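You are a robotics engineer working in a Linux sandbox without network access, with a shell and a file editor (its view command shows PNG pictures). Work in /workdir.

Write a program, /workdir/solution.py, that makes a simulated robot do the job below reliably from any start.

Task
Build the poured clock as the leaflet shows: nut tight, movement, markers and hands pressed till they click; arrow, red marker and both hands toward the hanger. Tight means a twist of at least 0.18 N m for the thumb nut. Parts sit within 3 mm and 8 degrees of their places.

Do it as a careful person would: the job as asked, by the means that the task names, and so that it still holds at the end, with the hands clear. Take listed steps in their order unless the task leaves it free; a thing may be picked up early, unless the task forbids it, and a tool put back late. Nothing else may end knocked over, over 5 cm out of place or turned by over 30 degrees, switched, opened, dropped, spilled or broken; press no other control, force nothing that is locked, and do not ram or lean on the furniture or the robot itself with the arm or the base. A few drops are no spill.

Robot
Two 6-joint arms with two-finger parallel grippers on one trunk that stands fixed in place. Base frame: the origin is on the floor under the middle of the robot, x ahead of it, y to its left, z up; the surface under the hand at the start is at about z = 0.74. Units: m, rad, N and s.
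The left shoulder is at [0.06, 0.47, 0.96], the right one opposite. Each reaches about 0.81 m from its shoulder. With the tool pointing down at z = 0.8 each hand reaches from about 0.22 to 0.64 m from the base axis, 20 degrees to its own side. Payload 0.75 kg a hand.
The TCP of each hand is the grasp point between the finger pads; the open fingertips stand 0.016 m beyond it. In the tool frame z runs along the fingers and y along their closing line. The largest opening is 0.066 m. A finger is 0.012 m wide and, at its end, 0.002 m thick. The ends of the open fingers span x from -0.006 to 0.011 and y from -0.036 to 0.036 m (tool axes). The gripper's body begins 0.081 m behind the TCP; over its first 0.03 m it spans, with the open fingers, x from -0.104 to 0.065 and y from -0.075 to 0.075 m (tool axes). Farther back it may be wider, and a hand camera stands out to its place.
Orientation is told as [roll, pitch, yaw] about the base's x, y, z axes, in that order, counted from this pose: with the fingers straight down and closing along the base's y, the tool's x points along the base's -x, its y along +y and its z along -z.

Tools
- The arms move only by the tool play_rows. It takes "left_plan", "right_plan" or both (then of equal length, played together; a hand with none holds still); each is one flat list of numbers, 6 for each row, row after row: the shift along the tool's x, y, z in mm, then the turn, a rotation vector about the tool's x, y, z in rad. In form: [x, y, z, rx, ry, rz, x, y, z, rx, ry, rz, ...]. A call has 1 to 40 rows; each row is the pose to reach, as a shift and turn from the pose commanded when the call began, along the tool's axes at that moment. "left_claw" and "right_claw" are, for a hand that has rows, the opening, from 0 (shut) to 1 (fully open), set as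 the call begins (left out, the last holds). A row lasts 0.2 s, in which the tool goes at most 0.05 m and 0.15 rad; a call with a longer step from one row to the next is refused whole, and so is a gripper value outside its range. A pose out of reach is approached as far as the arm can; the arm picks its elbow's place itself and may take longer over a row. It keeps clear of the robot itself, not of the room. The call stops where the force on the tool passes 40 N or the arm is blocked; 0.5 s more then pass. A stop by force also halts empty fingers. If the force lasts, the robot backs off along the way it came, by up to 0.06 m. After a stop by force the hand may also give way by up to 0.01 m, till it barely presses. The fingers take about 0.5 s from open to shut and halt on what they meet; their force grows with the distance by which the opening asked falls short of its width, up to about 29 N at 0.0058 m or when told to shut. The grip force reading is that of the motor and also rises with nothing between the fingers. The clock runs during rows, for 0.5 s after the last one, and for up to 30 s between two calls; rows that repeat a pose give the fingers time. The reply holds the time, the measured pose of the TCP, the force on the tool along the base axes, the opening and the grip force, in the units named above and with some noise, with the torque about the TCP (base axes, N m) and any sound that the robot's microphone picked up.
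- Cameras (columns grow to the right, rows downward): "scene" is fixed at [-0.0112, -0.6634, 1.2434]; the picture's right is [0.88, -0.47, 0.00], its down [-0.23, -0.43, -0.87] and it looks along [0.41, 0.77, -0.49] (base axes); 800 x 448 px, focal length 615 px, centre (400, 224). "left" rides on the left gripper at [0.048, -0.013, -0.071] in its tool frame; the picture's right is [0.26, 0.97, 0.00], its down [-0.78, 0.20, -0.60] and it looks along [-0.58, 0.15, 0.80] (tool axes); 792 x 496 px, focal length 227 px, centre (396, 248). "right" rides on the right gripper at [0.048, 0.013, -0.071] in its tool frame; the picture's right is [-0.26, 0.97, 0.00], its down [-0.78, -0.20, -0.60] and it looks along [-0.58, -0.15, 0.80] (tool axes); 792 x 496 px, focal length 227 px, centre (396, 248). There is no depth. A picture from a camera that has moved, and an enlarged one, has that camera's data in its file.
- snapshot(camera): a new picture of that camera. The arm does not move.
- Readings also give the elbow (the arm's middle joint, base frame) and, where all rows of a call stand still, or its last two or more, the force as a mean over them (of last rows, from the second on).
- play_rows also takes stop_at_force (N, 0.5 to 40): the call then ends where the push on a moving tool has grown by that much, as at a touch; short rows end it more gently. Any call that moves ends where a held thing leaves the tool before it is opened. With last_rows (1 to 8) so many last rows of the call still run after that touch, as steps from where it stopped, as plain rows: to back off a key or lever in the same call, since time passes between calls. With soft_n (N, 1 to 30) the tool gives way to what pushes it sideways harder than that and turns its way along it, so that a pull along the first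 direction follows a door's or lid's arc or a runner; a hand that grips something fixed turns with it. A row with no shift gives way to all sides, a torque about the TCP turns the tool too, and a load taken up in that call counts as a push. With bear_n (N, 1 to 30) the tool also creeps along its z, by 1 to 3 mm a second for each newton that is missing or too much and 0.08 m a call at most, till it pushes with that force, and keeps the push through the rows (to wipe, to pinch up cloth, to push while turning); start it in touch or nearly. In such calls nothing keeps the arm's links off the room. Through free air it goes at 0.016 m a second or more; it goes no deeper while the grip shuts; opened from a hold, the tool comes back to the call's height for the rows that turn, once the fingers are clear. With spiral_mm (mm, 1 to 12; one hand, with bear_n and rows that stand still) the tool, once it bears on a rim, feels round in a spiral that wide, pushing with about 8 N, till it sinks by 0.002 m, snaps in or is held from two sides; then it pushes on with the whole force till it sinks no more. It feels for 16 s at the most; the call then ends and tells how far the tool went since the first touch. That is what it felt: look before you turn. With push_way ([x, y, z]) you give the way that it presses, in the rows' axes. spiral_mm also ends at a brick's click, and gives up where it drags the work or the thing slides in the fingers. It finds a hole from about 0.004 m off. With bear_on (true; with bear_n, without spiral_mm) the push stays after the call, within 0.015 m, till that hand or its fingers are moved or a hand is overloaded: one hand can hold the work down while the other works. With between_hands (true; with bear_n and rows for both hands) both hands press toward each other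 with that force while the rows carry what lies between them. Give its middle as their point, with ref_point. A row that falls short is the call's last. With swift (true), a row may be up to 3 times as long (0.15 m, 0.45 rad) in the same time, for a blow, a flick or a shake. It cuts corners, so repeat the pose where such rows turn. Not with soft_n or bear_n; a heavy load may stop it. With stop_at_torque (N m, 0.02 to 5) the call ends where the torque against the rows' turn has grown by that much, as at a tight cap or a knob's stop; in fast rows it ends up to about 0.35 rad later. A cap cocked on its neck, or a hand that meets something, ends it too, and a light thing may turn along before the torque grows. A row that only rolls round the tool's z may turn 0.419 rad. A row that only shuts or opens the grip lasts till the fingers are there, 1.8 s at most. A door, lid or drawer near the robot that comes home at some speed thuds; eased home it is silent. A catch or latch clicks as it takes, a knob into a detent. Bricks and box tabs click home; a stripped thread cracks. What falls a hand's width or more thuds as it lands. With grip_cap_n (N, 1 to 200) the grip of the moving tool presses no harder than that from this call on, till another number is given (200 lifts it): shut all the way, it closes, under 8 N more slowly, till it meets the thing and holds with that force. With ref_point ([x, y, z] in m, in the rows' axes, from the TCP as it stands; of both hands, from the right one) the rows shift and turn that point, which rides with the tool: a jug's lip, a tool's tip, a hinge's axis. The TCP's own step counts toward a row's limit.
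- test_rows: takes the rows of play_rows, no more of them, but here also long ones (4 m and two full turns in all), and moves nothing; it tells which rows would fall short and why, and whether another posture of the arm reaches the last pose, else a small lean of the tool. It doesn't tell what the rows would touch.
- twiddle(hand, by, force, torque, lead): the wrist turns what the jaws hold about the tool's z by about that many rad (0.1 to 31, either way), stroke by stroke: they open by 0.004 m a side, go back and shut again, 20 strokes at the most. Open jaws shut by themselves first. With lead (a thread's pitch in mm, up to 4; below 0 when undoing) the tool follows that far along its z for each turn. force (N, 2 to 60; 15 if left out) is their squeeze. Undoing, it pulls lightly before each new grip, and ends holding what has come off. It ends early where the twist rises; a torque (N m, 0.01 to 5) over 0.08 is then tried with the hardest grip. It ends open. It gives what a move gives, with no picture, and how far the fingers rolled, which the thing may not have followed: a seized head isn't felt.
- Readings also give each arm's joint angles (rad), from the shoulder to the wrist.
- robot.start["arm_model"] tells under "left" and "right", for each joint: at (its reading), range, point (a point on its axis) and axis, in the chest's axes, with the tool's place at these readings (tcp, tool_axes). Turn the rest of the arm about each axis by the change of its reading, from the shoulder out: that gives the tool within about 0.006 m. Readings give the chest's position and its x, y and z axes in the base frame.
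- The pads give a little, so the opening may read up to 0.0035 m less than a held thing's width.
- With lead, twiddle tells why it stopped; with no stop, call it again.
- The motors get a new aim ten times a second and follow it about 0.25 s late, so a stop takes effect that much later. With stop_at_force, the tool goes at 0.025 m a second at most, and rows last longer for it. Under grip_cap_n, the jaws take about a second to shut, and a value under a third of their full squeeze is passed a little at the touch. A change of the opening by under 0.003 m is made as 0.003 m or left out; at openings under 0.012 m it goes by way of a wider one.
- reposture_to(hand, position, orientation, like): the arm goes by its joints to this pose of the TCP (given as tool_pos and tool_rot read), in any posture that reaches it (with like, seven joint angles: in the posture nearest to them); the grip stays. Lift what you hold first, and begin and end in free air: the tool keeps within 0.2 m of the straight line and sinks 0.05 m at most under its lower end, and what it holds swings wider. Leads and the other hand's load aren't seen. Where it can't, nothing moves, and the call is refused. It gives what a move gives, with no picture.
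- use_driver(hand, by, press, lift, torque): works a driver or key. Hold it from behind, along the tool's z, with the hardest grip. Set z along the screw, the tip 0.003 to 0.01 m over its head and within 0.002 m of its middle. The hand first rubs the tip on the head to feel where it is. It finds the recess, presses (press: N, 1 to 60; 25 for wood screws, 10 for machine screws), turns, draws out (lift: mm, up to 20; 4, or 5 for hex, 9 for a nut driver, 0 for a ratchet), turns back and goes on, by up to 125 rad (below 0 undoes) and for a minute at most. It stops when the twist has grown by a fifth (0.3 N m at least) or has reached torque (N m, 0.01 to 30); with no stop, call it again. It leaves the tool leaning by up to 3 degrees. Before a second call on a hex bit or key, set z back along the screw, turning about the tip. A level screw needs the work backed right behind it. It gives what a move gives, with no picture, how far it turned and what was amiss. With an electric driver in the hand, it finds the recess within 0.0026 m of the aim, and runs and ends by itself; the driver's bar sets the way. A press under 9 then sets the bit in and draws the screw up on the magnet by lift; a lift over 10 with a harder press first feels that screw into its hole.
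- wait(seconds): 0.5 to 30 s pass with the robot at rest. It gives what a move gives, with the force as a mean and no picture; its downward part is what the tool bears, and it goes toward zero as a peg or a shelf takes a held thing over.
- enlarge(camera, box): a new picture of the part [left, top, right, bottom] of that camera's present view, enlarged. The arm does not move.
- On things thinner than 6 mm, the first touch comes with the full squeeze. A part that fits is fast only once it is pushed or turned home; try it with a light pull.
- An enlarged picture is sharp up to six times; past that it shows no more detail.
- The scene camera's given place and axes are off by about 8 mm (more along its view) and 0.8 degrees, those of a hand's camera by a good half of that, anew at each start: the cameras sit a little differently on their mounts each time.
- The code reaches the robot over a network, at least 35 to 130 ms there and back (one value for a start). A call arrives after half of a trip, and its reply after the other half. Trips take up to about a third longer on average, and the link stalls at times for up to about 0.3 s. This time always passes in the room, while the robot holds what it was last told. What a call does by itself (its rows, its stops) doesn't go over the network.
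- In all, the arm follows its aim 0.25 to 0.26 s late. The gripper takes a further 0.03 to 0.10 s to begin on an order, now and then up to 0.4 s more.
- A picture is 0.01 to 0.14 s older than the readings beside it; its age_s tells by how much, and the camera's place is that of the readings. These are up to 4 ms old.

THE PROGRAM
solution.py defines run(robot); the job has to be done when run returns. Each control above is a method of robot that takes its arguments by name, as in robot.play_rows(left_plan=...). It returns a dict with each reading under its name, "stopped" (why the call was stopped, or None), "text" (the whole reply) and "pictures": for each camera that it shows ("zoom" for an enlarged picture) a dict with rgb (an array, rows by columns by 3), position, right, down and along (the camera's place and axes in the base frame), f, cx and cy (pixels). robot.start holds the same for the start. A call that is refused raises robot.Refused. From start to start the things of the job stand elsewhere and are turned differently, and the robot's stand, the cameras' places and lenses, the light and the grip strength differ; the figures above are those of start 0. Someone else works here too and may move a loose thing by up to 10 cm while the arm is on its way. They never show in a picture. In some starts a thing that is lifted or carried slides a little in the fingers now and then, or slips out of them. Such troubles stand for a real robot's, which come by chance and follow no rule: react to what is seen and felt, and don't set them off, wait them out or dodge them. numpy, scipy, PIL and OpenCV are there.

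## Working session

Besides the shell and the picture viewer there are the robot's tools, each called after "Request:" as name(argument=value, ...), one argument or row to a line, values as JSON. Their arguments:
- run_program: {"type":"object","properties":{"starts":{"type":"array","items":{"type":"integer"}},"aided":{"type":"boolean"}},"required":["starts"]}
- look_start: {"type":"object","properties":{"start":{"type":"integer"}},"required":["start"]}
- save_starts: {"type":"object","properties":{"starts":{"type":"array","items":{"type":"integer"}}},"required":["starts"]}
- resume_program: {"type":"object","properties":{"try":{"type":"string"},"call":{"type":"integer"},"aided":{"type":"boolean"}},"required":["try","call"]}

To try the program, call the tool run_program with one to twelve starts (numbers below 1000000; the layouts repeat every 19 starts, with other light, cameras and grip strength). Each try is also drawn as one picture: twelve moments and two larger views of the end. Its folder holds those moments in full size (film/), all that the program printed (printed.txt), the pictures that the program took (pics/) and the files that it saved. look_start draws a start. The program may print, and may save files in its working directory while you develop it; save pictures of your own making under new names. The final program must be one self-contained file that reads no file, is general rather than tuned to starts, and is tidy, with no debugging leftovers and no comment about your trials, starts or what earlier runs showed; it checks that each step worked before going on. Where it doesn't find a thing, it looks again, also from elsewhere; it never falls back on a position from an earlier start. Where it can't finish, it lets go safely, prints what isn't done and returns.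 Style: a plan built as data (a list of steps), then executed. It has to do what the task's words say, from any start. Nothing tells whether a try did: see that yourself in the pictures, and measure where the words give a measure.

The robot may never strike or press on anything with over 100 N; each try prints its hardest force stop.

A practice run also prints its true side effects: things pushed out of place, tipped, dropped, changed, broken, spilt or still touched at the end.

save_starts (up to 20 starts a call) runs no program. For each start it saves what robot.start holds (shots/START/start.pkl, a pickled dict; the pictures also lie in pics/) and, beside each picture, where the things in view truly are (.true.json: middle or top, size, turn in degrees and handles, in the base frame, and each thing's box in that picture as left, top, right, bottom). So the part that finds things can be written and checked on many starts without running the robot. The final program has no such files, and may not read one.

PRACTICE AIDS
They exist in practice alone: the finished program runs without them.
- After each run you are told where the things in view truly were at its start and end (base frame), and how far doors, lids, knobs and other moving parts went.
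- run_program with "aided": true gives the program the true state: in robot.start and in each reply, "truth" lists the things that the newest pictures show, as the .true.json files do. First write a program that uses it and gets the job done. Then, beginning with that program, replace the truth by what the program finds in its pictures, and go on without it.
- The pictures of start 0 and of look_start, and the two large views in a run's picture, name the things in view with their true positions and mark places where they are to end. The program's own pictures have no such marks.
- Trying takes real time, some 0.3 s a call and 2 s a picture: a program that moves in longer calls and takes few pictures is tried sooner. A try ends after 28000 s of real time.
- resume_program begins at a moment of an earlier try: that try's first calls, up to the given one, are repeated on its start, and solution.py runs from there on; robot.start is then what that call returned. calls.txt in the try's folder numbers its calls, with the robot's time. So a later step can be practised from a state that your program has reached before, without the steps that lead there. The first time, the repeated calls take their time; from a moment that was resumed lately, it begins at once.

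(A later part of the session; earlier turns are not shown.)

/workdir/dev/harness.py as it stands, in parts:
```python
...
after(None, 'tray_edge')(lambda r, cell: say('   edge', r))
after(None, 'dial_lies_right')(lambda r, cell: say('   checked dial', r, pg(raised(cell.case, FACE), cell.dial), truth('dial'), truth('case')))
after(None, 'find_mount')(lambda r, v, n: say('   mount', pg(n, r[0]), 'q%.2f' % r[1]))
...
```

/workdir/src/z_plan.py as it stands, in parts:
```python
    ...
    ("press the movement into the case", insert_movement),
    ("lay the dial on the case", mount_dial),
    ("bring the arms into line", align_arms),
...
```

```bash
cd /workdir; for s in 1 3 6 9 10 11 14; do echo "== $s"; awk '/STEP 4/,/STEP 5/' runs/034_start$s/log.txt | grep -E "to seat|chose|checked|>>>>|INJ|take" | sed -e 's/ *dial to seat/ S/; s/checked dial/chk/; s/\[(\[.*//; s/lay the dial on the case//' | cut -c1-105 | awk '!/ S \[ *-?[0-9.]+ +[0-9][0-9][0-9]\./'; done
```

```text
== 1
[90 116s]    take [ 1.2  0.7 -0.3] mm [ 0.1 -0.1  0. ] deg F[-1.2, 0.0, 0.1] w24.3
[93 120s]    INJECTED DROP dial 0.64 [394.7 100.4 820.2] h17.6 t0.3
[95 122s] >>>> : injected drop
[103 130s]    chk False [ 59.5 122.6  -6.1] mm [ -5.4   1.3 -10.7] deg 
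[103 130s]    chose dial 9
[110 138s]    take [ 0.7 -0.5  0.7] mm [ 0.  -0.2  0.3] deg F[0.6, -0.1, -0.2] w24.7
[127 162s]    take [ 0.1  0.5 -0. ] mm [ 0.  -0.  -0.2] deg F[2.4, -0.1, -0.1] w24.3
[131 167s] S [-3.4 -0.5 42.3] mm [-0.3  0.9 -1. ] deg
[134 169s] S [-0.1  0.6 27. ] mm [0.1 1.1 0.2] deg
[136 172s] S [-2.8  3.5 12.2] mm [-6.  -4.5  0.3] deg
[138 174s] S [-4.1  6.8 43.8] mm [ 0.4 -0.   0.4] deg
[140 177s] >>>> : stopped in row 2 (left hand): the held thing left the tool; the commanded pose is now t
[145 183s]    chk True [-0.3 -0.1  1.4] mm [-0.2  0.1  0.4] deg 
== 3
[97 127s]    take [-0.7  0.1 -0.8] mm [ 0.4 -0.3 -0.2] deg F[0.2, -0.8, -0.1] w24.8
[100 131s]    INJECTED DROP dial 0.74 [362.7 164.1 817.6] h15.2 t0.6
[102 133s] >>>> : injected drop
[110 141s]    chk False [36.  98.  -6.4] mm [-10.9   3.8  -8.1] deg 
[110 141s]    chose dial 5
[119 150s]    take [ 0.2 -0.5 -0.4] mm [ 0.5 -0.4 -0. ] deg F[1.5, -1.5, -1.0] w38.2
[119 150s] >>>> : the fingers missed what they were to take
[123 154s]    chk False [39.2 94.9 -6.4] mm [-11.3   3.5 -12.2] deg 
[123 154s]    chose dial 8
[131 163s]    take [-0.8  0.3 -0.7] mm [0.8 0.9 0.2] deg F[0.4, 0.9, -0.1] w23.4
[133 165s] S [32.5 94.  65.1] mm [ -5.9  -6.7 -15.8] deg
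[149 187s]    take [-0.2  0.8  0.7] mm [0.2 0.1 0.2] deg F[-1.2, -0.9, 0.3] w24.1
[153 192s] S [-3.5 -0.7 42.2] mm [-0.1  0.5 -0.4] deg
[157 195s] S [-0.6  2.  25.7] mm [0.7 0.6 0.2] deg
[159 199s] S [-6.9 12.6  8.8] mm [-5.8 -3.2 -1.2] deg
[161 201s] S [-7.4 13.9  4.8] mm [-3.4 -1.6  0.4] deg
[165 207s]    chk True [-0.5 -0.2 -0.3] mm [-0.1 -0.2  0.1] deg 
== 6
[145 175s]    take [-1.1 -0.4 -1.2] mm [-0.   0.3  0.1] deg F[0.7, -0.1, 0.5] w25.0
[148 177s]    INJECTED DROP dial 0.11 [468.1 263.1 826.5] h3.4 t0.3
[150 179s] >>>> : injected drop
[154 183s]    chk False [133.8 278.9  24.8] mm [  0.1  -0.1 -23.6] deg 
[166 198s]    take [-0.6  0.3 -0.2] mm [ 0.2  0.  -0.2] deg F[-3.3, 1.0, 0.1] w24.7
[170 203s] S [-4.1 -0.8 39.8] mm [ 0.1  0.9 -0.6] deg
[174 206s] S [-0.6  1.5 26.2] mm [0.5 0.3 0. ] deg
[176 209s] S [-1.7  4.3 12.3] mm [-6.4 -2.8 -0.2] deg
[178 211s] S [-2.6  7.5 42.9] mm [0.3 0.  0.2] deg
[181 213s] S [-8.6 15.6 30.3] mm [-10.3  -5.6   0.1] deg
[182 215s] >>>> : stopped in row 1 (left hand): the held thing left the tool; the commanded pose is now t
[187 221s]    chk True [-0.1 -0.1  0.4] mm [0.3 0.  0.5] deg 
== 9
[124 152s]    take [0.1 0.9 0.2] mm [-0.   0.3  0. ] deg F[-3.5, -1.0, -0.2] w24.9
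[127 155s]    INJECTED DROP dial 0.28 [438.  343.8 825.6] h9.7 t0.2
[129 157s] >>>> : injected drop
[137 163s]    chk False [112.1 253.4   2.5] mm [ 17.   -4.7 -10.2] deg 
[137 163s]    chose dial 9
[145 171s]    take [-1.2  0.4 -1. ] mm [ 0.3  0.3 -0.1] deg F[0.1, -0.2, 0.7] w25.2
[164 195s]    take [ 0.6  0.7 -1. ] mm [ 0.6 -0.   0.8] deg F[3.1, 2.3, -0.8] w25.2
[168 200s] S [-2.8  1.1 39.3] mm [ 0.5  0.5 -0.1] deg
[172 203s] S [-0.8  0.3 27.2] mm [ 0.8  0.1 -0.3] deg
[174 206s] S [-1.2  3.   9.3] mm [-3.3 -2.   0.6] deg
[176 208s] S [-1.1  2.2  0.5] mm [-0.3 -0.1 -0.2] deg
[180 215s]    chk True [-0.4 -0.1 -0. ] mm [-0.1  0.1  0.6] deg 
== 10
[95 131s]    take [0.8 0.  0.1] mm [ 0.  -0.5  0.1] deg F[-3.4, -0.9, -0.4] w24.9
[98 134s]    INJECTED DROP dial 0.32 [462.4 224.4 824.2] h11.0 t0.5
[100 136s] >>>> : injected drop
[104 140s]    chk False [130.2 221.7  -0.3] mm [ 14.6  -3.9 -16.1] deg 
[104 140s]    chose dial 9
[113 149s]    take [ 0.9 -0.7  1.9] mm [-0.  -0.2  0.3] deg F[-4.0, 2.4, 0.3] w24.6
[130 173s]    take [-1.5  0.4  0.5] mm [ 0.1  0.1 -0.3] deg F[0.3, 0.1, -1.2] w24.9
[134 178s] S [-6.4  0.8 42.9] mm [-0.2  0.7 -0.9] deg
[139 182s] S [-0.1  0.5 26.1] mm [-0.2 -0.   0.3] deg
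[141 185s] S [-1.5  2.9 14.5] mm [-6.9 -3.5 -0.2] deg
[143 187s] S [-4.   4.7 44.6] mm [-0.1  0.1 -0.3] deg
[147 190s] S [-3.1  5.3 29. ] mm [0.3 0.4 0.1] deg
[149 192s] S [-2.1  3.2 45.8] mm [-0.5 -0.2  0.2] deg
[153 195s] S [-3.5  3.  25.9] mm [ 0.1 -0.1  0. ] deg
[155 198s] S [-3.8  6.2  7.5] mm [-2.8 -3.2  0.5] deg
[157 201s] S [-3.9  6.7  3.3] mm [-1.4 -2.   0.7] deg
[161 207s]    chk True [-0.5 -0.2  0.5] mm [ 0.1 -0.2  0.2] deg 
== 11
[139 173s]    take [-1.1  0.1 -0.2] mm [ 0.4  0.3 -0.2] deg F[-2.2, -1.3, 0.8] w24.1
[142 177s]    INJECTED DROP dial 0.4 [416.8 306.9 828.5] h14.2 t3.8
[144 179s] >>>> : injected drop
[152 187s]    chk False [ 79.9 264.4 -17.1] mm [  5.1   1.3 -10.6] deg 
[152 187s]    chose dial 9
[159 194s]    take [ 1.5 -0.9  0.3] mm [-0.1 -0.5 -0.3] deg F[2.0, -0.2, 0.4] w24.5
[177 219s]    take [-1.3 -0.3  0.1] mm [ 0.1 -0.2 -0.2] deg F[-5.9, -2.4, 0.3] w24.5
[181 224s] S [-2.   0.5 42.8] mm [-0.2  0.7 -0.5] deg
[186 228s] S [ 0.1  0.9 26.2] mm [0.1 1.1 0.4] deg
[187 232s] >>>> : stopped in row 11 (left hand): the held thing left the tool; the commanded pose is now 
[192 239s]    chk True [-0.  -0.  -0.3] mm [-0.1 -0.1  0.3] deg 
== 14
[131 174s]    take [-0.7  1.3 -0.1] mm [ 0.2  0.2 -0. ] deg F[-3.0, -0.5, 0.0] w24.5
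[134 176s]    INJECTED DROP dial 0.16 [483.5 333.7 828.1] h-6.7 t1.6
[136 178s] >>>> : injected drop
[144 184s]    chk False [138.3 217.2   9.3] mm [ 20.3  -2.2 -29.1] deg 
[144 184s]    chose dial 9
[151 191s]    take [-1.4 -0.   0.2] mm [0.  0.2 0. ] deg F[-3.7, 0.9, -0.8] w24.5
[168 212s]    take [ 0.3  0.3 -0.1] mm [ 0.2  0.1 -0. ] deg F[1.2, 0.5, 0.7] w24.5
[172 217s] S [-2.3  0.6 43.2] mm [ 0.   0.5 -0.7] deg
[175 219s] S [-1.2  1.6 25.9] mm [0.2 0.8 0.5] deg
[177 223s] S [-2.3  4.9 11.1] mm [-6.4 -2.1  0. ] deg
[179 225s] S [-7.1 13.9  5.4] mm [-3.4 -1.8  0.5] deg
[183 231s]    chk True [-0.7 -0.3  0.1] mm [ 0.1  0.1 -0. ] deg 
```

```bash
cd /workdir && ls && wc -l src/*.py dev/*.py && cat dev/x.py && cat build.sh
```

```text
__pycache__
an1.py
an2.py
an3.py
an4.py
an5.py
an6.py
an6b.py
an6c.py
an7.py
build.sh
dev
mont.py
pics
runs
shots
solution.py
src
src_v1
src_v2
src_v3
src_v4
start0
survey.py
t1.py
t2.py
   118 src/a_geom.py
   310 src/c_view.py
   195 src/d1_dial.py
   158 src/d2_things.py
   332 src/e_arm.py
   256 src/f_cell.py
   302 src/g_steps.py
   338 src/h_parts.py
    49 src/z_plan.py
    27 dev/band.py
    72 dev/base.py
    22 dev/dims.py
    19 dev/e1.py
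    24 dev/e2.py
    18 dev/e3.py
    35 dev/e4.py
    15 dev/e5.py
    20 dev/e6.py
   205 dev/harness.py
    22 dev/off.py
    17 dev/presses.py
    16 dev/t1.py
    30 dev/t2.py
    14 dev/t3.py
    21 dev/t4.py
    13 dev/t5.py
    31 dev/viz.py
     6 dev/x.py
    17 dev/x1.py
    16 dev/x10.py
    21 dev/x11.py
    12 dev/x12.py
    14 dev/x13.py
    30 dev/x14.py
    41 dev/x2.py
    16 dev/x3.py
    24 dev/x4.py
    26 dev/x5.py
    17 dev/x6.py
    26 dev/x7.py
    15 dev/x8.py
    17 dev/x9.py
  2977 total
def experiment(robot):
    LIMIT[0] = 700
    rng = np.random.default_rng(int(abs(robot.start['left_tool_pos'][0]) * 1e6) + int(robot.start['pictures']['scene']['rgb'].sum()))
    for name in ('movement', 'dial', 'rubber washer', 'thumb nut'): DROPS[name] = [float(np.round(rng.uniform(0.1, 0.95), 2))]
    say('DROPS', DROPS)
    full(robot, stop=8)
#!/bin/bash
# ./build.sh            -> final solution.py
# ./build.sh dev/x.py   -> solution.py with harness + experiment
cd /workdir
if [ -z "$1" ]; then cat src/*.py > solution.py; else cat src/*.py dev/harness.py "$@" > solution.py; fi
python3 -m py_compile solution.py && wc -l solution.py
```

```bash
cd /workdir && cat src/a_geom.py src/e_arm.py
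```

```text
"""Builds the poured clock with two soft arms, guided by the cameras on the hands."""
import itertools

import cv2
import numpy as np
from scipy.spatial.transform import Rotation

MM = 0.001
DEG = np.pi / 180
UP = np.array([0.0, 0.0, 1.0])
TOOL_DOWN = np.diag([-1.0, 1.0, -1.0])


class Trouble(Exception):
    """Something did not go as it should; the step may be tried again."""


# ---------------------------------------------------------------- geometry

def turn(vector):
    return cv2.Rodrigues(np.asarray(vector, float))[0]


def turn_z(angle):
    return turn([0.0, 0.0, angle])


def turn_of(matrix):
    return Rotation.from_matrix(matrix).as_rotvec()


def frame(rotation=np.eye(3), place=(0.0, 0.0, 0.0)):
    pose = np.eye(4)
    pose[:3, :3], pose[:3, 3] = rotation, place
    return pose


def inverse(pose):
    return frame(pose[:3, :3].T, -pose[:3, :3].T @ pose[:3, 3])


def apply(pose, points):
    return np.asarray(points) @ pose[:3, :3].T + pose[:3, 3]


def shifted(pose, shift):
    return frame(pose[:3, :3], pose[:3, 3] + shift)


def raised(pose, height):
    return shifted(pose, height * UP)


def nudged(pose, step):
    """The pose after a shift and a turn about its own origin, both along the outer axes."""
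    return frame(turn(step[3:]) @ pose[:3, :3], pose[:3, 3] + step[:3])


def gap(pose, goal):
    """The step that nudges pose into goal."""
    return np.r_[goal[:3, 3] - pose[:3, 3], turn_of(goal[:3, :3] @ pose[:3, :3].T)]


def heading(pose):
    return np.arctan2(pose[1, 0], pose[0, 0])


def tilt(pose):
    return np.arccos(np.clip(pose[2, 2], -1, 1))


def level(place, angle=0.0):
    return frame(turn_z(angle), place)


def levelled(pose, height):
    return level([pose[0, 3], pose[1, 3], height], heading(pose))


def level_at(pose):
    return levelled(pose, pose[2, 3])


def resting(pose):
    """A thing that seems nearly level is taken to stand flat."""
    return level_at(pose) if tilt(pose) < 4 * DEG else pose


def wrap(angle):
    return (angle + np.pi) % (2 * np.pi) - np.pi


def bearing(vector):
    return np.arctan2(vector[1], vector[0])


def way(angle):
    return np.array([np.cos(angle), np.sin(angle), 0.0])


def length(vector):
    return np.linalg.norm(vector, axis=-1)


def cross_matrix(v):
    return np.array([[0, -v[2], v[1]], [v[2], 0, -v[0]], [-v[1], v[0], 0]])


def lever(offset):
    """Maps a shift and turn at one point to the shift and turn at a point offset from it."""
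    matrix = np.eye(6)
    matrix[:3, 3:] = -cross_matrix(offset)
    return matrix


def in_axes(rotation):
    return np.kron(np.eye(2), rotation)


# ---------------------------------------------------------------- the arms

MOVING = [0, 1, 3, 4, 5, 6]
FINE = [1, 3, 4, 5]
GRIPPER_BODY = np.vstack([block((-104, 65), (-30, 30), (-81, -111)), block((-25, 25), (-75, 75), (-81, -111))]) * MM


def near_trunk(tool):
    """By how much the gripper's body comes too near to the robot's own platform."""
    corners = apply(tool, GRIPPER_BODY)
    return max(np.minimum(0.16 - corners[:, 0], 0.9 - corners[:, 2]).max(), 0.0)


class Chain:
    """The kinematics that the robot states for one arm."""

    def __init__(self, model, chest):
        self.zero = np.array(model["at"])[MOVING]
        self.limits = np.array(model["range"])[MOVING]
        self.points = apply(chest, np.array(model["point"])[MOVING])
        axes = np.array(model["axis"])[MOVING] @ chest[:3, :3].T
        self.axes = axes / length(axes)[:, None]
        self.end = chest @ frame(Rotation.from_matrix(np.array(model["tool_axes"]).T).as_matrix(), model["tcp"])

    def forward(self, joints):
        """The tool's pose and its rates of change with the joints."""
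        pose, axes, points = np.eye(4), [], []
        for axis, point, angle in zip(self.axes, self.points, joints - self.zero):
            axes.append(pose[:3, :3] @ axis)
            points.append(pose[:3, :3] @ point + pose[:3, 3])
            rotation = turn(axis * angle)
            pose = pose @ frame(rotation, point - rotation @ point)
        pose = pose @ self.end
        return pose, np.hstack([np.cross(axes, pose[:3, 3] - np.array(points)), axes]).T

    def solve(self, goal, joints):
        """Joint angles near the given ones that bring the tool to goal, and whether they do."""
        joints = joints.copy()
        for _ in range(40):
            pose, rates = self.forward(joints)
            miss = gap(pose, goal)
            if np.abs(miss).max() < 1e-5:
                return joints, True
            step = np.linalg.solve(rates.T @ rates + 1e-5 * np.eye(6), rates.T @ miss)
            joints += step * min(1.0, 0.4 / np.abs(step).max())
            joints[2] = max(joints[2], 0.05)
        return joints, False


def read_pose(reply, side):
    rotation = Rotation.from_euler("xyz", reply[side + "_tool_rot"]).as_matrix() @ TOOL_DOWN
    return frame(rotation, reply[side + "_tool_pos"])


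def picture_pose(picture):
    axes = np.array([picture["right"], picture["down"], picture["along"]]).T
    return frame(Rotation.from_matrix(axes).as_matrix(), picture["position"])


class Arm:
    """One arm: its self-calibration, its friction model and its moves, all in true room coordinates."""

    FULL_OPENING = 0.066
    STIFFNESS = np.array([43, 265, 227, 10.4, 37, 10.4])
    # Spread of the unknowns: joint offsets, shift of the arm, play between flange and fingers.
    ERROR_SPREAD = np.array([0.02] * 3 + [0.07] * 3 + [0.008] * 3 + [0.0007] * 3 + [0.005] * 3)

    def __init__(self, robot, side, link):
        start = robot.start
        self.side, self.link = side, link
        self.chain = Chain(start["arm_model"][side], frame(np.array(start["chest axes"]).T, start["chest position"]))
        self.shoulder = self.chain.points[1]
        self.errors = np.zeros(15)
        self.sightings = []
        self.take_reading(start)
        self.mount = inverse(read_pose(start, side)) @ picture_pose(start["pictures"][side])
        self.nominal_mount = self.mount
        self.focal = start["pictures"][side]["f"]
        self.picture_size = np.array(start["pictures"][side]["rgb"].shape[1::-1])
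        self.command = None
        self.droop = np.array([0, 0.042, 0.035, 0, 0, 0])
        self.wander = np.zeros(6)

    def take_reading(self, reply):
        self.joints = self.chain.solve(read_pose(reply, self.side), np.array(reply[self.side + "_joint angles"])[MOVING])[0]
        self.opening = reply[self.side + "_width"]
        self.twist = reply[self.side + "_ft_torque"][2]

    # ----- true kinematics

    def tool_at(self, joints):
        pose = self.chain.forward(joints + self.errors[:6])[0]
        return shifted(pose, self.errors[6:9]) @ nudged(np.eye(4), self.errors[9:])

    @property
    def tool(self):
        return self.tool_at(self.joints)

    def joints_for(self, tool, near):
        flange = shifted(tool @ inverse(nudged(np.eye(4), self.errors[9:])), -self.errors[6:9])
        joints, solved = self.chain.solve(flange, near + self.errors[:6])
        return joints - self.errors[:6], solved

    def posture(self, tool):
        """Joint angles for a tool pose with the elbow up, or None if it is out of comfortable reach."""
        wrist = tool[:3, 3] - 0.2 * tool[:3, 2] - self.shoulder
        if not 0.17 < length(wrist) < 0.592 or near_trunk(tool):
            return None
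        hand = np.sign(self.chain.axes[0, 2])
        swing = bearing(self.chain.points[4] - self.shoulder)
        seed = np.array([self.chain.zero[0] + hand * wrap(bearing(wrist) - swing), 0.4, 1.5, 0.0, 1.2, 0.0])
        seed[5] = gap(self.tool_at(seed), tool)[3:] @ self.chain.forward(seed)[1][3:, 5]
        joints, solved = self.joints_for(tool, seed)
        joints[5] = wrap(joints[5])
        inside = (joints > self.chain.limits[:, 0] + 0.15).all() and (joints < self.chain.limits[:, 1] - 0.15).all()
        return joints if solved and inside and joints[4] > 0.2 else None

    def learn(self, sighting, height, name):
        """Refines the calibration with a level thing at a known height; one name means one place."""
        self.sightings.append((name, height, sighting.view.joints, sighting.local, sighting.information))
        places = {label: levelled(self.tool_at(joints) @ self.mount @ local, z) for label, z, joints, local, _ in self.sightings}
        names, places = list(places), list(places.values())
        for _ in range(4):
            size = 15 + 3 * len(names)
            normal = np.diag(np.r_[self.ERROR_SPREAD ** -2.0, np.ones(size - 15)])
            pull = np.r_[-self.errors / self.ERROR_SPREAD ** 2, np.zeros(size - 15)]
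            for label, _, joints, local, information in self.sightings:
                k = names.index(label)
                flange, joint_rates = self.chain.forward(joints + self.errors[:6])
                tool = self.tool_at(joints)
                camera = tool @ self.mount
                pose = camera @ local
                from_tool = lever(pose[:3, 3] - tool[:3, 3])
                rates = np.zeros((6, size))
                rates[:, :15] = np.hstack([from_tool @ joint_rates, np.eye(6)[:, :3], from_tool @ in_axes(flange[:3, :3])])
                rates[[0, 1, 5], 15 + 3 * k + np.arange(3)] = -1
                axes = in_axes(camera[:3, :3])
                doubt = (axes @ np.linalg.inv(information + belief([50] * 6)) @ axes.T
                         + from_tool @ np.linalg.inv(belief([0.4, 0.4, 0.4, 0.15, 0.15, 0.15])) @ from_tool.T)
                miss = gap(pose, places[k])
                weight = np.linalg.inv(doubt)
                if len(self.sightings) > 5:
                    weight /= np.sqrt(1 + miss @ weight @ miss / 20)
                normal += rates.T @ weight @ rates
                pull += rates.T @ weight @ miss
            step = np.linalg.solve(normal, pull)
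            self.errors = self.errors + step[:15]
            places = [nudged(p, np.array([x, y, 0, 0, 0, a])) for p, (x, y, a) in zip(places, step[15:].reshape(-1, 3))]

    # ----- pictures

    def look(self, at=None, radius=None):
        """A picture; given a point and a radius, one enlarged around them."""
        if at is not None:
            seen = apply(inverse(self.tool @ self.mount), at)
            half = max(radius * self.focal * length(seen) / max(seen[2], 0.02) ** 2, self.picture_size[1] / 12)
            half = half * self.picture_size / self.picture_size[1]
            if seen[2] > 0.02 and half[0] < 0.42 * self.picture_size[0]:
                middle = np.clip(seen[:2] / seen[2] * self.focal + self.picture_size / 2, half, self.picture_size - half)
                box = [int(round(v)) for v in (*(middle - half), *(middle + half))]
                return View(self.link("enlarge", camera=self.side, box=box)["pictures"]["zoom"], self)
        return View(self.link("snapshot", camera=self.side)["pictures"][self.side], self)

    # ----- moves

    def rates_at(self, joints, point):
        """How a point of the tool shifts and turns with the joints."""
        pose, rates = self.chain.forward(joints + self.errors[:6])
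        return lever(pose[:3, :3] @ point) @ rates

    def sag(self, joints):
        """By how much the command must lead each joint to bear the arm's weight."""
        return self.droop * self.rates_at(joints, [0, 0, -0.2])[2]

    def band(self, joints):
        """Half the width of the band in which friction holds each joint still."""
        return np.array([4.5, 4 + 23 * abs(self.rates_at(joints, [0, 0, -0.2])[2, 1]), 10, 2.2, 2, 4]) * 0.001

    def anchor(self):
        """Gives the arm an absolute command, so that the commanded pose is known again."""
        pose = self.chain.forward(self.joints + self.sag(self.joints))[0]
        self.link("reposture_to", hand=self.side, position=pose[:3, 3].tolist(),
                  orientation=Rotation.from_matrix(pose[:3, :3] @ TOOL_DOWN).as_euler("xyz").tolist())
        self.command, self.wander = pose, np.zeros(6)

    def play(self, poses, opening=None, **options):
        """Plays commanded poses as rows and tells whether all were in reach; after a stop the commanded pose is not known."""
        commands = [self.command]
        for pose in poses:
            before, step = commands[-1], gap(commands[-1], pose)
            count = int(max(length(step[:3]) / 0.049, length(step[3:]) / 0.148)) + 1
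            commands += [nudged(before, step * (k + 1) / count) for k in range(count)]
        for first in range(1, len(commands), 40):
            steps = [in_axes(self.command[:3, :3].T) @ gap(self.command, pose) for pose in commands[first:first + 40]]
            arguments = {self.side + "_plan": (steps / np.repeat([MM, 1], 3)).ravel().tolist(), **options}
            if opening is not None:
                arguments[self.side + "_claw"] = float(np.clip(opening / self.FULL_OPENING, 0, 1))
            reply = self.link("play_rows", **arguments)
            self.command = commands[first:first + 40][-1]
            if reply["stopped"]:
                self.command = None
                raise Trouble(reply["stopped"])
            if "out of reach" in reply["text"]:
                self.command = None
                return False
        return True

    def follow(self, path, opening=None, free=True, pause=0):
        """Drags the joints along a path against gravity and friction; those with no way to go rest mid-band.

        The motors' aim wanders as the arm moves; in free air, where the joints end tells by how much."""
        if self.command is None:
            self.anchor()
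        start, commands = self.joints, [self.command]
        at, side, run, wander = start.copy(), np.zeros(6), np.zeros(6), self.wander
        for joints in path:
            moves = np.abs(joints - at) > 0.0006
            run = np.where(moves, np.abs(joints - at) + run * (np.sign(joints - at) == side), run)
            side, at = np.where(moves, np.sign(joints - at), side), np.where(moves, joints, at)
            band = self.band(at)
            aim = at + self.sag(at) + wander + side * band
            commands.append(self.chain.forward(aim)[0])
            wander = wander * np.exp(-length(gap(*commands[-2:])[:3]) / 0.06)
        if self.play(commands[1:] + commands[-1:] * pause, opening) and free:
            lead = aim - self.joints - self.sag(self.joints)
            dragged = np.where((side == 0) & (np.abs(self.joints - start) > 0.0015), 0.5 * np.sign(self.joints - start), 0)
            sure = (side != 0) & ((len(path) < 3) | (run > 0.008))
            seen = np.clip(wander, lead - band, lead + band) - dragged * band * [1, 1, 1, 0, 0, 0]
            wander = wander + 0.6 * (np.where(sure, lead - side * band, seen) - wander)
            if len(path) > 4:
                self.droop += np.where(sure & (self.droop > 0), -0.25 * np.clip(wander, -0.006, 0.006), 0)
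        self.wander = wander
        if np.abs(wander).max() > 0.02:
            self.command = None

    def path_through(self, goals, pace):
        """Joint angles, one set per row, along straight lines through the goals."""
        path, pose, joints = [], self.tool, self.joints
        for goal in goals:
            step = gap(pose, goal)
            end = self.posture(goal)
            roll = 0.0
            if end is not None and length(step[3:]) > 1.0:
                roll = end[5] - joints[5]
                roll *= np.sign(self.chain.forward(joints)[1][3:, 5] @ pose[:3, 2])
                step = gap(pose, goal @ frame(turn_z(-roll)))
            count = int(max(length(step[:3]) / pace, (length(step[3:]) + abs(roll)) / 0.125)) + 1
            for share in np.arange(1, count + 1) / count:
                joints, solved = self.joints_for(nudged(pose, step * share) @ frame(turn_z(roll * share)), joints)
                if not solved:
                    raise Trouble(f"the {self.side} arm does not reach that far")
                path.append(joints)
            pose = goal
        return path

    def move(self, *goals, pace=0.04, **options):
        """Moves the tool along straight lines; pace is the longest step of a row."""
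        path = self.path_through(goals, pace)
        self.follow(path, pause=int(pace > 0.02 and len(path) > 2), **options)

    def miss(self, goal, point):
        return gap(self.tool @ frame(place=point), goal @ frame(place=point))

    def correction(self, goal, point):
        """The joint step that brings a point of the tool to its place at the goal.

        Where they can, the shoulder and the wrist do it alone: the other joints then rest mid-band and hold still."""
        rates, miss, step = self.rates_at(self.joints, point), self.miss(goal, point), np.zeros(6)
        step[FINE] = np.linalg.solve(rates[np.ix_([0, 1, 2, 5], FINE)], miss[[0, 1, 2, 5]])
        step[5] *= abs(step[5]) > 0.004
        if length((miss - rates @ step)[3:]) > 2 * DEG:
            return self.joints_for(goal, self.joints)[0] - self.joints
        return step

    def settle(self, goal, point, aside, height):
        """Corrects the pose till a point of the tool is that near to its place at the goal."""
        for _ in range(5):
            miss = self.miss(goal, point)
            if length(miss[:2]) < aside and abs(miss[2]) < height and length(miss[3:]) < 2.5 * DEG:
                return
            before = self.tool
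            self.follow([self.joints + self.correction(goal, point)])
            if -miss[2] > height + 2 * MM and gap(self.tool, before)[2] < 0.5 * MM:
                raise Trouble("the fingers meet something on their way down")

    def line_up(self, goal, point, height, aside):
        """Hovers about that high, where lowering the shoulder alone brings a point of the tool to its place at the goal."""
        for attempt in range(9):
            miss, arc = self.miss(goal, point), self.rates_at(self.joints, point)[:3, 1]
            clear = 0.6 * height < -miss[2] < height + 5 * MM
            true = length(miss[:3] - arc * miss[2] / arc[2]) < aside * (1 + attempt / 12)
            if clear and true and abs(miss[5]) < 0.7 * DEG and length(miss[3:]) < 2.5 * DEG:
                return
            step = self.correction(goal, point)
            step[1] += height / arc[2]
            step[1] *= not (clear and abs(step[1]) < 0.007)
            self.follow([self.joints + step])

    def lower(self, goal, point, beyond):
        """Lowers a point of the tool to beyond its height at the goal, by the shoulder alone."""
        drop = apply(goal, point)[2] - beyond - apply(self.tool, point)[2]
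        step = np.eye(6)[1] * drop / self.rates_at(self.joints, point)[2, 1]
        self.follow([self.joints + step / 2, self.joints + step], free=False)

    def push(self, point, *forces, toward=None, opening=None):
        """Bears straight down with a point of the tool, with one force after another; the last one stays.

        Given a pose toward which to slide, the wrist urges the point that way."""
        if self.command is None:
            self.anchor()
        rates, rest = self.rates_at(self.joints, point), self.joints + self.sag(self.joints) + self.wander
        if toward is not None:
            rest[3:5] += 1.5 * np.linalg.solve(rates[:2, 3:5], self.miss(toward, point)[:2])
        bends = np.outer(forces, -rates[2] / self.STIFFNESS)
        bends[:, 1] += self.band(self.joints)[1] * np.tanh(bends[:, 1] / 0.004)
        self.play([self.chain.forward(rest + bend)[0] for bend in bends], opening)

    def roll(self, angle, pace=0.41, **options):
        """Turns the last joint alone, clockwise as the camera sees it; tells whether it was stopped."""
        if self.command is None:
            self.anchor()
        count = int(abs(angle) / pace) + 1
        rows = [v for k in range(count) for v in (0.0, 0.0, 0.0, 0.0, 0.0, float(angle * (k + 1) / count))]
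        stopped = bool(self.link("play_rows", **{self.side + "_plan": rows}, **options)["stopped"])
        self.command = None if stopped else self.command @ frame(turn_z(angle))
        return stopped

    def grip(self, opening, **options):
        if self.command is None:
            self.anchor()
        self.play([self.command], opening, **options)
```

```bash
cd /workdir && cat src/f_cell.py
```

```text
# ---------------------------------------------------------------- the work cell

TRAVEL = 0.845
CARRY = 0.817
PADS = np.array([PAD_MIDDLE, 0, TIP])
TIPS = np.array([0, 0, TIP])


def hand_pose(point, angle, pitch=0.0, lean=0.0):
    """Tool pose with the middle of the pads' ends at a point.

    The camera looks toward angle; pitch swings the fingers that way and lean rolls them to its left."""
    rotation = turn_z(angle) @ turn([0, -pitch, 0]) @ turn([lean, 0, 0]) @ TOOL_DOWN
    return frame(rotation, np.asarray(point) - rotation @ PADS)


def looking(tool):
    """The way in which the hand's camera looks."""
    return bearing(-tool[:3, 0])


def outward(arm, point):
    return bearing(point - arm.shoulder)


def viewing_pose(arm, target, distance, twist=0.0, pitch=0.0):
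    """A reachable tool pose from which the camera sees the target clear of the fingers."""
    for swing in sorted(np.arange(0, 70, 5) * DEG, key=lambda swing: abs(swing - pitch)):
        rotation = turn_z(outward(arm, target)) @ turn([0, -swing, 0]) @ turn_z(twist) @ TOOL_DOWN
        pose = frame(rotation, target - rotation @ (arm.mount[:3, 3] + distance * np.array([-0.16, 0, 0.99])))
        if arm.posture(pose) is not None:
            return pose
    raise Trouble(f"the {arm.side} arm cannot look there")


def travel(arm, *goals, height=TRAVEL, **options):
    """Goes to the first goal over everything on the table, then on through the others."""
    def lifted(pose):
        return raised(pose, max(0.0, height - apply(pose, TIPS)[2]))

    here, there = arm.tool, goals[0]
    near = length((there - here)[:2, 3]) < 0.015 and length(gap(here, there)[3:]) < 0.3
    route = [] if near else [lifted(pose) for pose in (here, there) if lifted(pose)[2, 3] > pose[2, 3] + 1 * MM]
    arm.move(*route, *goals, **options)


class Load:
    """A thing in an arm's fingers, and where it was taken from."""

    def __init__(self, arm, name, shape, height, origin):
        self.arm, self.name, self.shape, self.height, self.origin = arm, name, shaded(shape), height, origin
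        self.held = self.taken = inverse(arm.tool) @ origin
        self.width = arm.opening

    @property
    def pose(self):
        return self.arm.tool @ self.held

    @property
    def point(self):
        return self.held[:3, 3]

    def tool_for(self, place):
        return place @ inverse(self.held)

    def height_over(self, place):
        return (self.pose[:3, 3] - place[:3, 3]) @ place[:3, 2]

    def refit(self, view):
        """Measures anew how the thing sits in the fingers."""
        camera = inverse(self.arm.mount)
        start, expected = camera @ self.held, camera @ self.taken
        firm, slid = belief([2, 1, 1.5, 1, 2, 4], camera[:3, :3]), belief([4, 1, 4, 2, 12, 10], camera[:3, :3])
        best = None
        for prior, shift in ((firm, 0), (firm, 2.5), (firm, -2.5), (slid, 0), (slid, 2), (slid, -2), (slid, 5), (slid, -5)):
            seen = fit_outline(view, self.shape, shifted(start, [0, shift * MM, 0]), expected, prior, 2 * MM)
            if best is None or seen.quality > best.quality + 0.08:
                best = seen
            if best.quality > 0.75:
                break
        if best.quality < 0.45 or self.arm.opening < self.width - 3 * MM:
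            raise Trouble(f"the {self.name} does not sit right in the fingers")
        self.held = best.in_hand
        return best


class Cell:
    """The robot, and what is known about the things on its table."""

    def __init__(self, robot):
        self.robot = robot
        self.left, self.right = self.arms = [Arm(robot, side, self.link) for side in ("left", "right")]
        self.snaps = self.pops = self.fast = 0
        self.pattern = self.load = None
        self.dial = self.case = self.stand = self.tray_edge = None
        self.parts, self.spots = [], []
        self.troubled, self.last_seen, self.tried = False, None, []

    def link(self, name, **arguments):
        try:
            reply = getattr(self.robot, name)(**arguments)
        except self.robot.Refused as refusal:
            raise Trouble(f"{name} was refused: {refusal}") from None
        for arm in self.arms:
            if arm.side + "_tool_pos" in reply:
                arm.take_reading(reply)
        heard = str(reply.get("heard"))
        self.snaps += heard.count("snap") + heard.count("click")
        self.pops += heard.count("pop")
        return reply

    @property
    def clicked(self):
        """Whether one more part is fast than before this step; a pop means that one has come loose again."""
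        return self.snaps - self.pops > self.fast

    def confirm_click(self, name):
        if not self.clicked:
            raise Trouble(f"the {name} does not click home")
        self.fast = self.snaps = self.snaps - self.pops
        self.pops = 0

    def choose(self, name, grasps, cost):
        """The cheapest way to take a thing; those that were tried in this step count as dearer."""
        best = min(grasps, key=lambda grasp: cost(grasp) + 1.5 * self.tried.count(grasp))
        if cost(best) == np.inf:
            raise Trouble(f"the {name} is out of reach")
        self.tried.append(best)
        return best

    def park(self, arm):
        place = np.array([0.33, arm.shoulder[1] * 0.9, 0.95])
        if length(apply(arm.tool, TIPS) - place) > 0.03:
            travel(arm, hand_pose(place, outward(arm, place)))

    def use(self, arm):
        """Takes the other arm out of this one's way."""
        self.park(self.left if arm is self.right else self.right)
        return arm

    def search(self, arm, name, spots, height, places, fit, size):
        """Looks from above at one spot after another till the thing is found and fitted."""
        for x, y in spots if self.last_seen is None else [self.last_seen[:2, 3], *spots]:
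            spot = np.array([x, y, height])
            travel(arm, viewing_pose(arm, spot, 0.31))
            for place in places(arm.look(), spot, 0.25)[:2]:
                for twist, pitch in ((0, 0), (1.2, 0), (0, 0.5)):
                    try:
                        travel(arm, viewing_pose(arm, place, 0.17 + 1.4 * size, twist, pitch))
                    except Trouble:
                        continue
                    view = arm.look(place, size + 0.03)
                    nearer = places(view, place, size + 0.08)
                    if not len(nearer):
                        break
                    place = nearer[0]
                    seen = fit(view, place)
                    if seen:
                        return seen
        raise Trouble(f"the {name} is not to be found")

    def let_go(self, arm, opening, rise=0.035):
        arm.grip(opening)
        self.load = None
        arm.move(raised(arm.tool, rise), pace=0.02)

    def put_down(self, place):
        load = self.load
        travel(load.arm, load.tool_for(raised(place, 15 * MM)), height=CARRY + max(0.0, apply(load.arm.tool, TIPS)[2] - load.pose[2, 3]))
        load.arm.move(load.tool_for(place), pace=0.005, free=False)
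        self.let_go(load.arm, load.width + 14 * MM)

    def recover(self):
        """Puts back what is held, or notes where it was lost, and lifts both hands clear."""
        if self.load and self.load.arm.opening < self.load.width - 3 * MM:
            self.last_seen = self.load.pose
        elif self.load:
            try:
                self.last_seen = self.load.origin
                self.put_down(self.load.origin)
            except Trouble as trouble:
                print(f"the {self.load.name} could not be put back: {trouble}")
        self.load = None
        for arm in self.arms:
            low = TRAVEL - apply(arm.tool, TIPS)[2]
            if low > 0.005:
                self.let_go(arm, max(arm.opening + 10 * MM, 0.03), low)


def approach(arm, guess, grasp_for, hovers, opening, locate, height=TRAVEL):
    """Comes down over a thing by stages and looks at each whether it is where it was last seen; gives its pose."""
    for _ in range(4):
        for hover in hovers:
            travel(arm, raised(grasp_for(guess), hover), height=height, opening=opening)
            before, guess = guess, locate(guess)
            if length((guess - before)[:2, 3]) > 6 * MM:
                break
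        else:
            arm.settle(raised(grasp_for(guess), hover), PADS, 3 * MM, 5 * MM)
            return guess
    raise Trouble("the thing does not stay in its place")


def take(arm, grasp, width, squeeze=FULL_GRIP):
    """Goes down onto a grasp and shuts the fingers; checks that they hold something of that width."""
    arm.move(raised(grasp, 1 * MM), pace=0.012)
    arm.settle(grasp, PADS, 1.5 * MM, 1.2 * MM)
    arm.push(PADS, 0)
    arm.grip(0, grip_cap_n=squeeze)
    if not -3.5 * MM < arm.opening - width < 1.5 * MM:
        arm.grip(width + 12 * MM)
        raise Trouble("the fingers missed what they were to take")


def feel_in(load, seat, mouth, aside):
    """Lowers the load onto a pin or socket whose mouth is that high over the seat; lifts it off again unless it sinks in."""
    arm, goal = load.arm, load.tool_for(shifted(seat, mouth * UP + aside))
    arm.line_up(goal, load.point, 3 * MM, 0.5 * MM)
    arm.lower(goal, load.point, 4 * MM)
    if load.height_over(seat) > mouth - 2.8 * MM and length(arm.miss(goal, load.point)[:2]) < 2 * MM:
        arm.push(load.point, 4, 8, toward=goal)
    if load.height_over(seat) < mouth - 2 * MM:
        return True
    arm.lower(goal, load.point, -6 * MM)
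    return False


def set_in(cell, look, mouth):
    """Feels the load into its seat, at more and more distance from where it seems to be; look gives the seat's pose."""
    for attempt in range(16):
        aside = 0.4 * MM * np.sqrt(max(attempt - 2, 0)) * way(2.4 * attempt)
        if feel_in(cell.load, look(), mouth, aside) or cell.clicked:
            return
    raise Trouble(f"the {cell.load.name} does not find its seat")


def press(cell, arm, point, *forces):
    """Presses with a point of the tool, harder and harder, till something clicks."""
    snaps = cell.snaps
    for force in forces:
        if cell.snaps == snaps and not cell.clicked:
            arm.push(point, 0.3 * force, 0.65 * force, force, force, 0.5 * force, 0)


def press_on(cell, arm, top, opening, *forces):
    """Presses on a top with the fingertips, turned as they are."""
    corner = PADS + [np.clip(-0.04 * arm.tool[2, 0], -5 * MM, 5 * MM), 0, 0]
    goal = shifted(arm.tool, top - apply(arm.tool, corner))
    cell.tried.append(("press", arm.side, looking(arm.tool)))
    arm.move(raised(goal, 7 * MM), pace=0.012, opening=opening)
    arm.line_up(goal, corner, 4 * MM, 1.2 * MM)
    arm.lower(goal, corner, 4 * MM)
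    press(cell, arm, corner, *forces)
    arm.move(raised(arm.tool, 0.03), pace=0.02)
```

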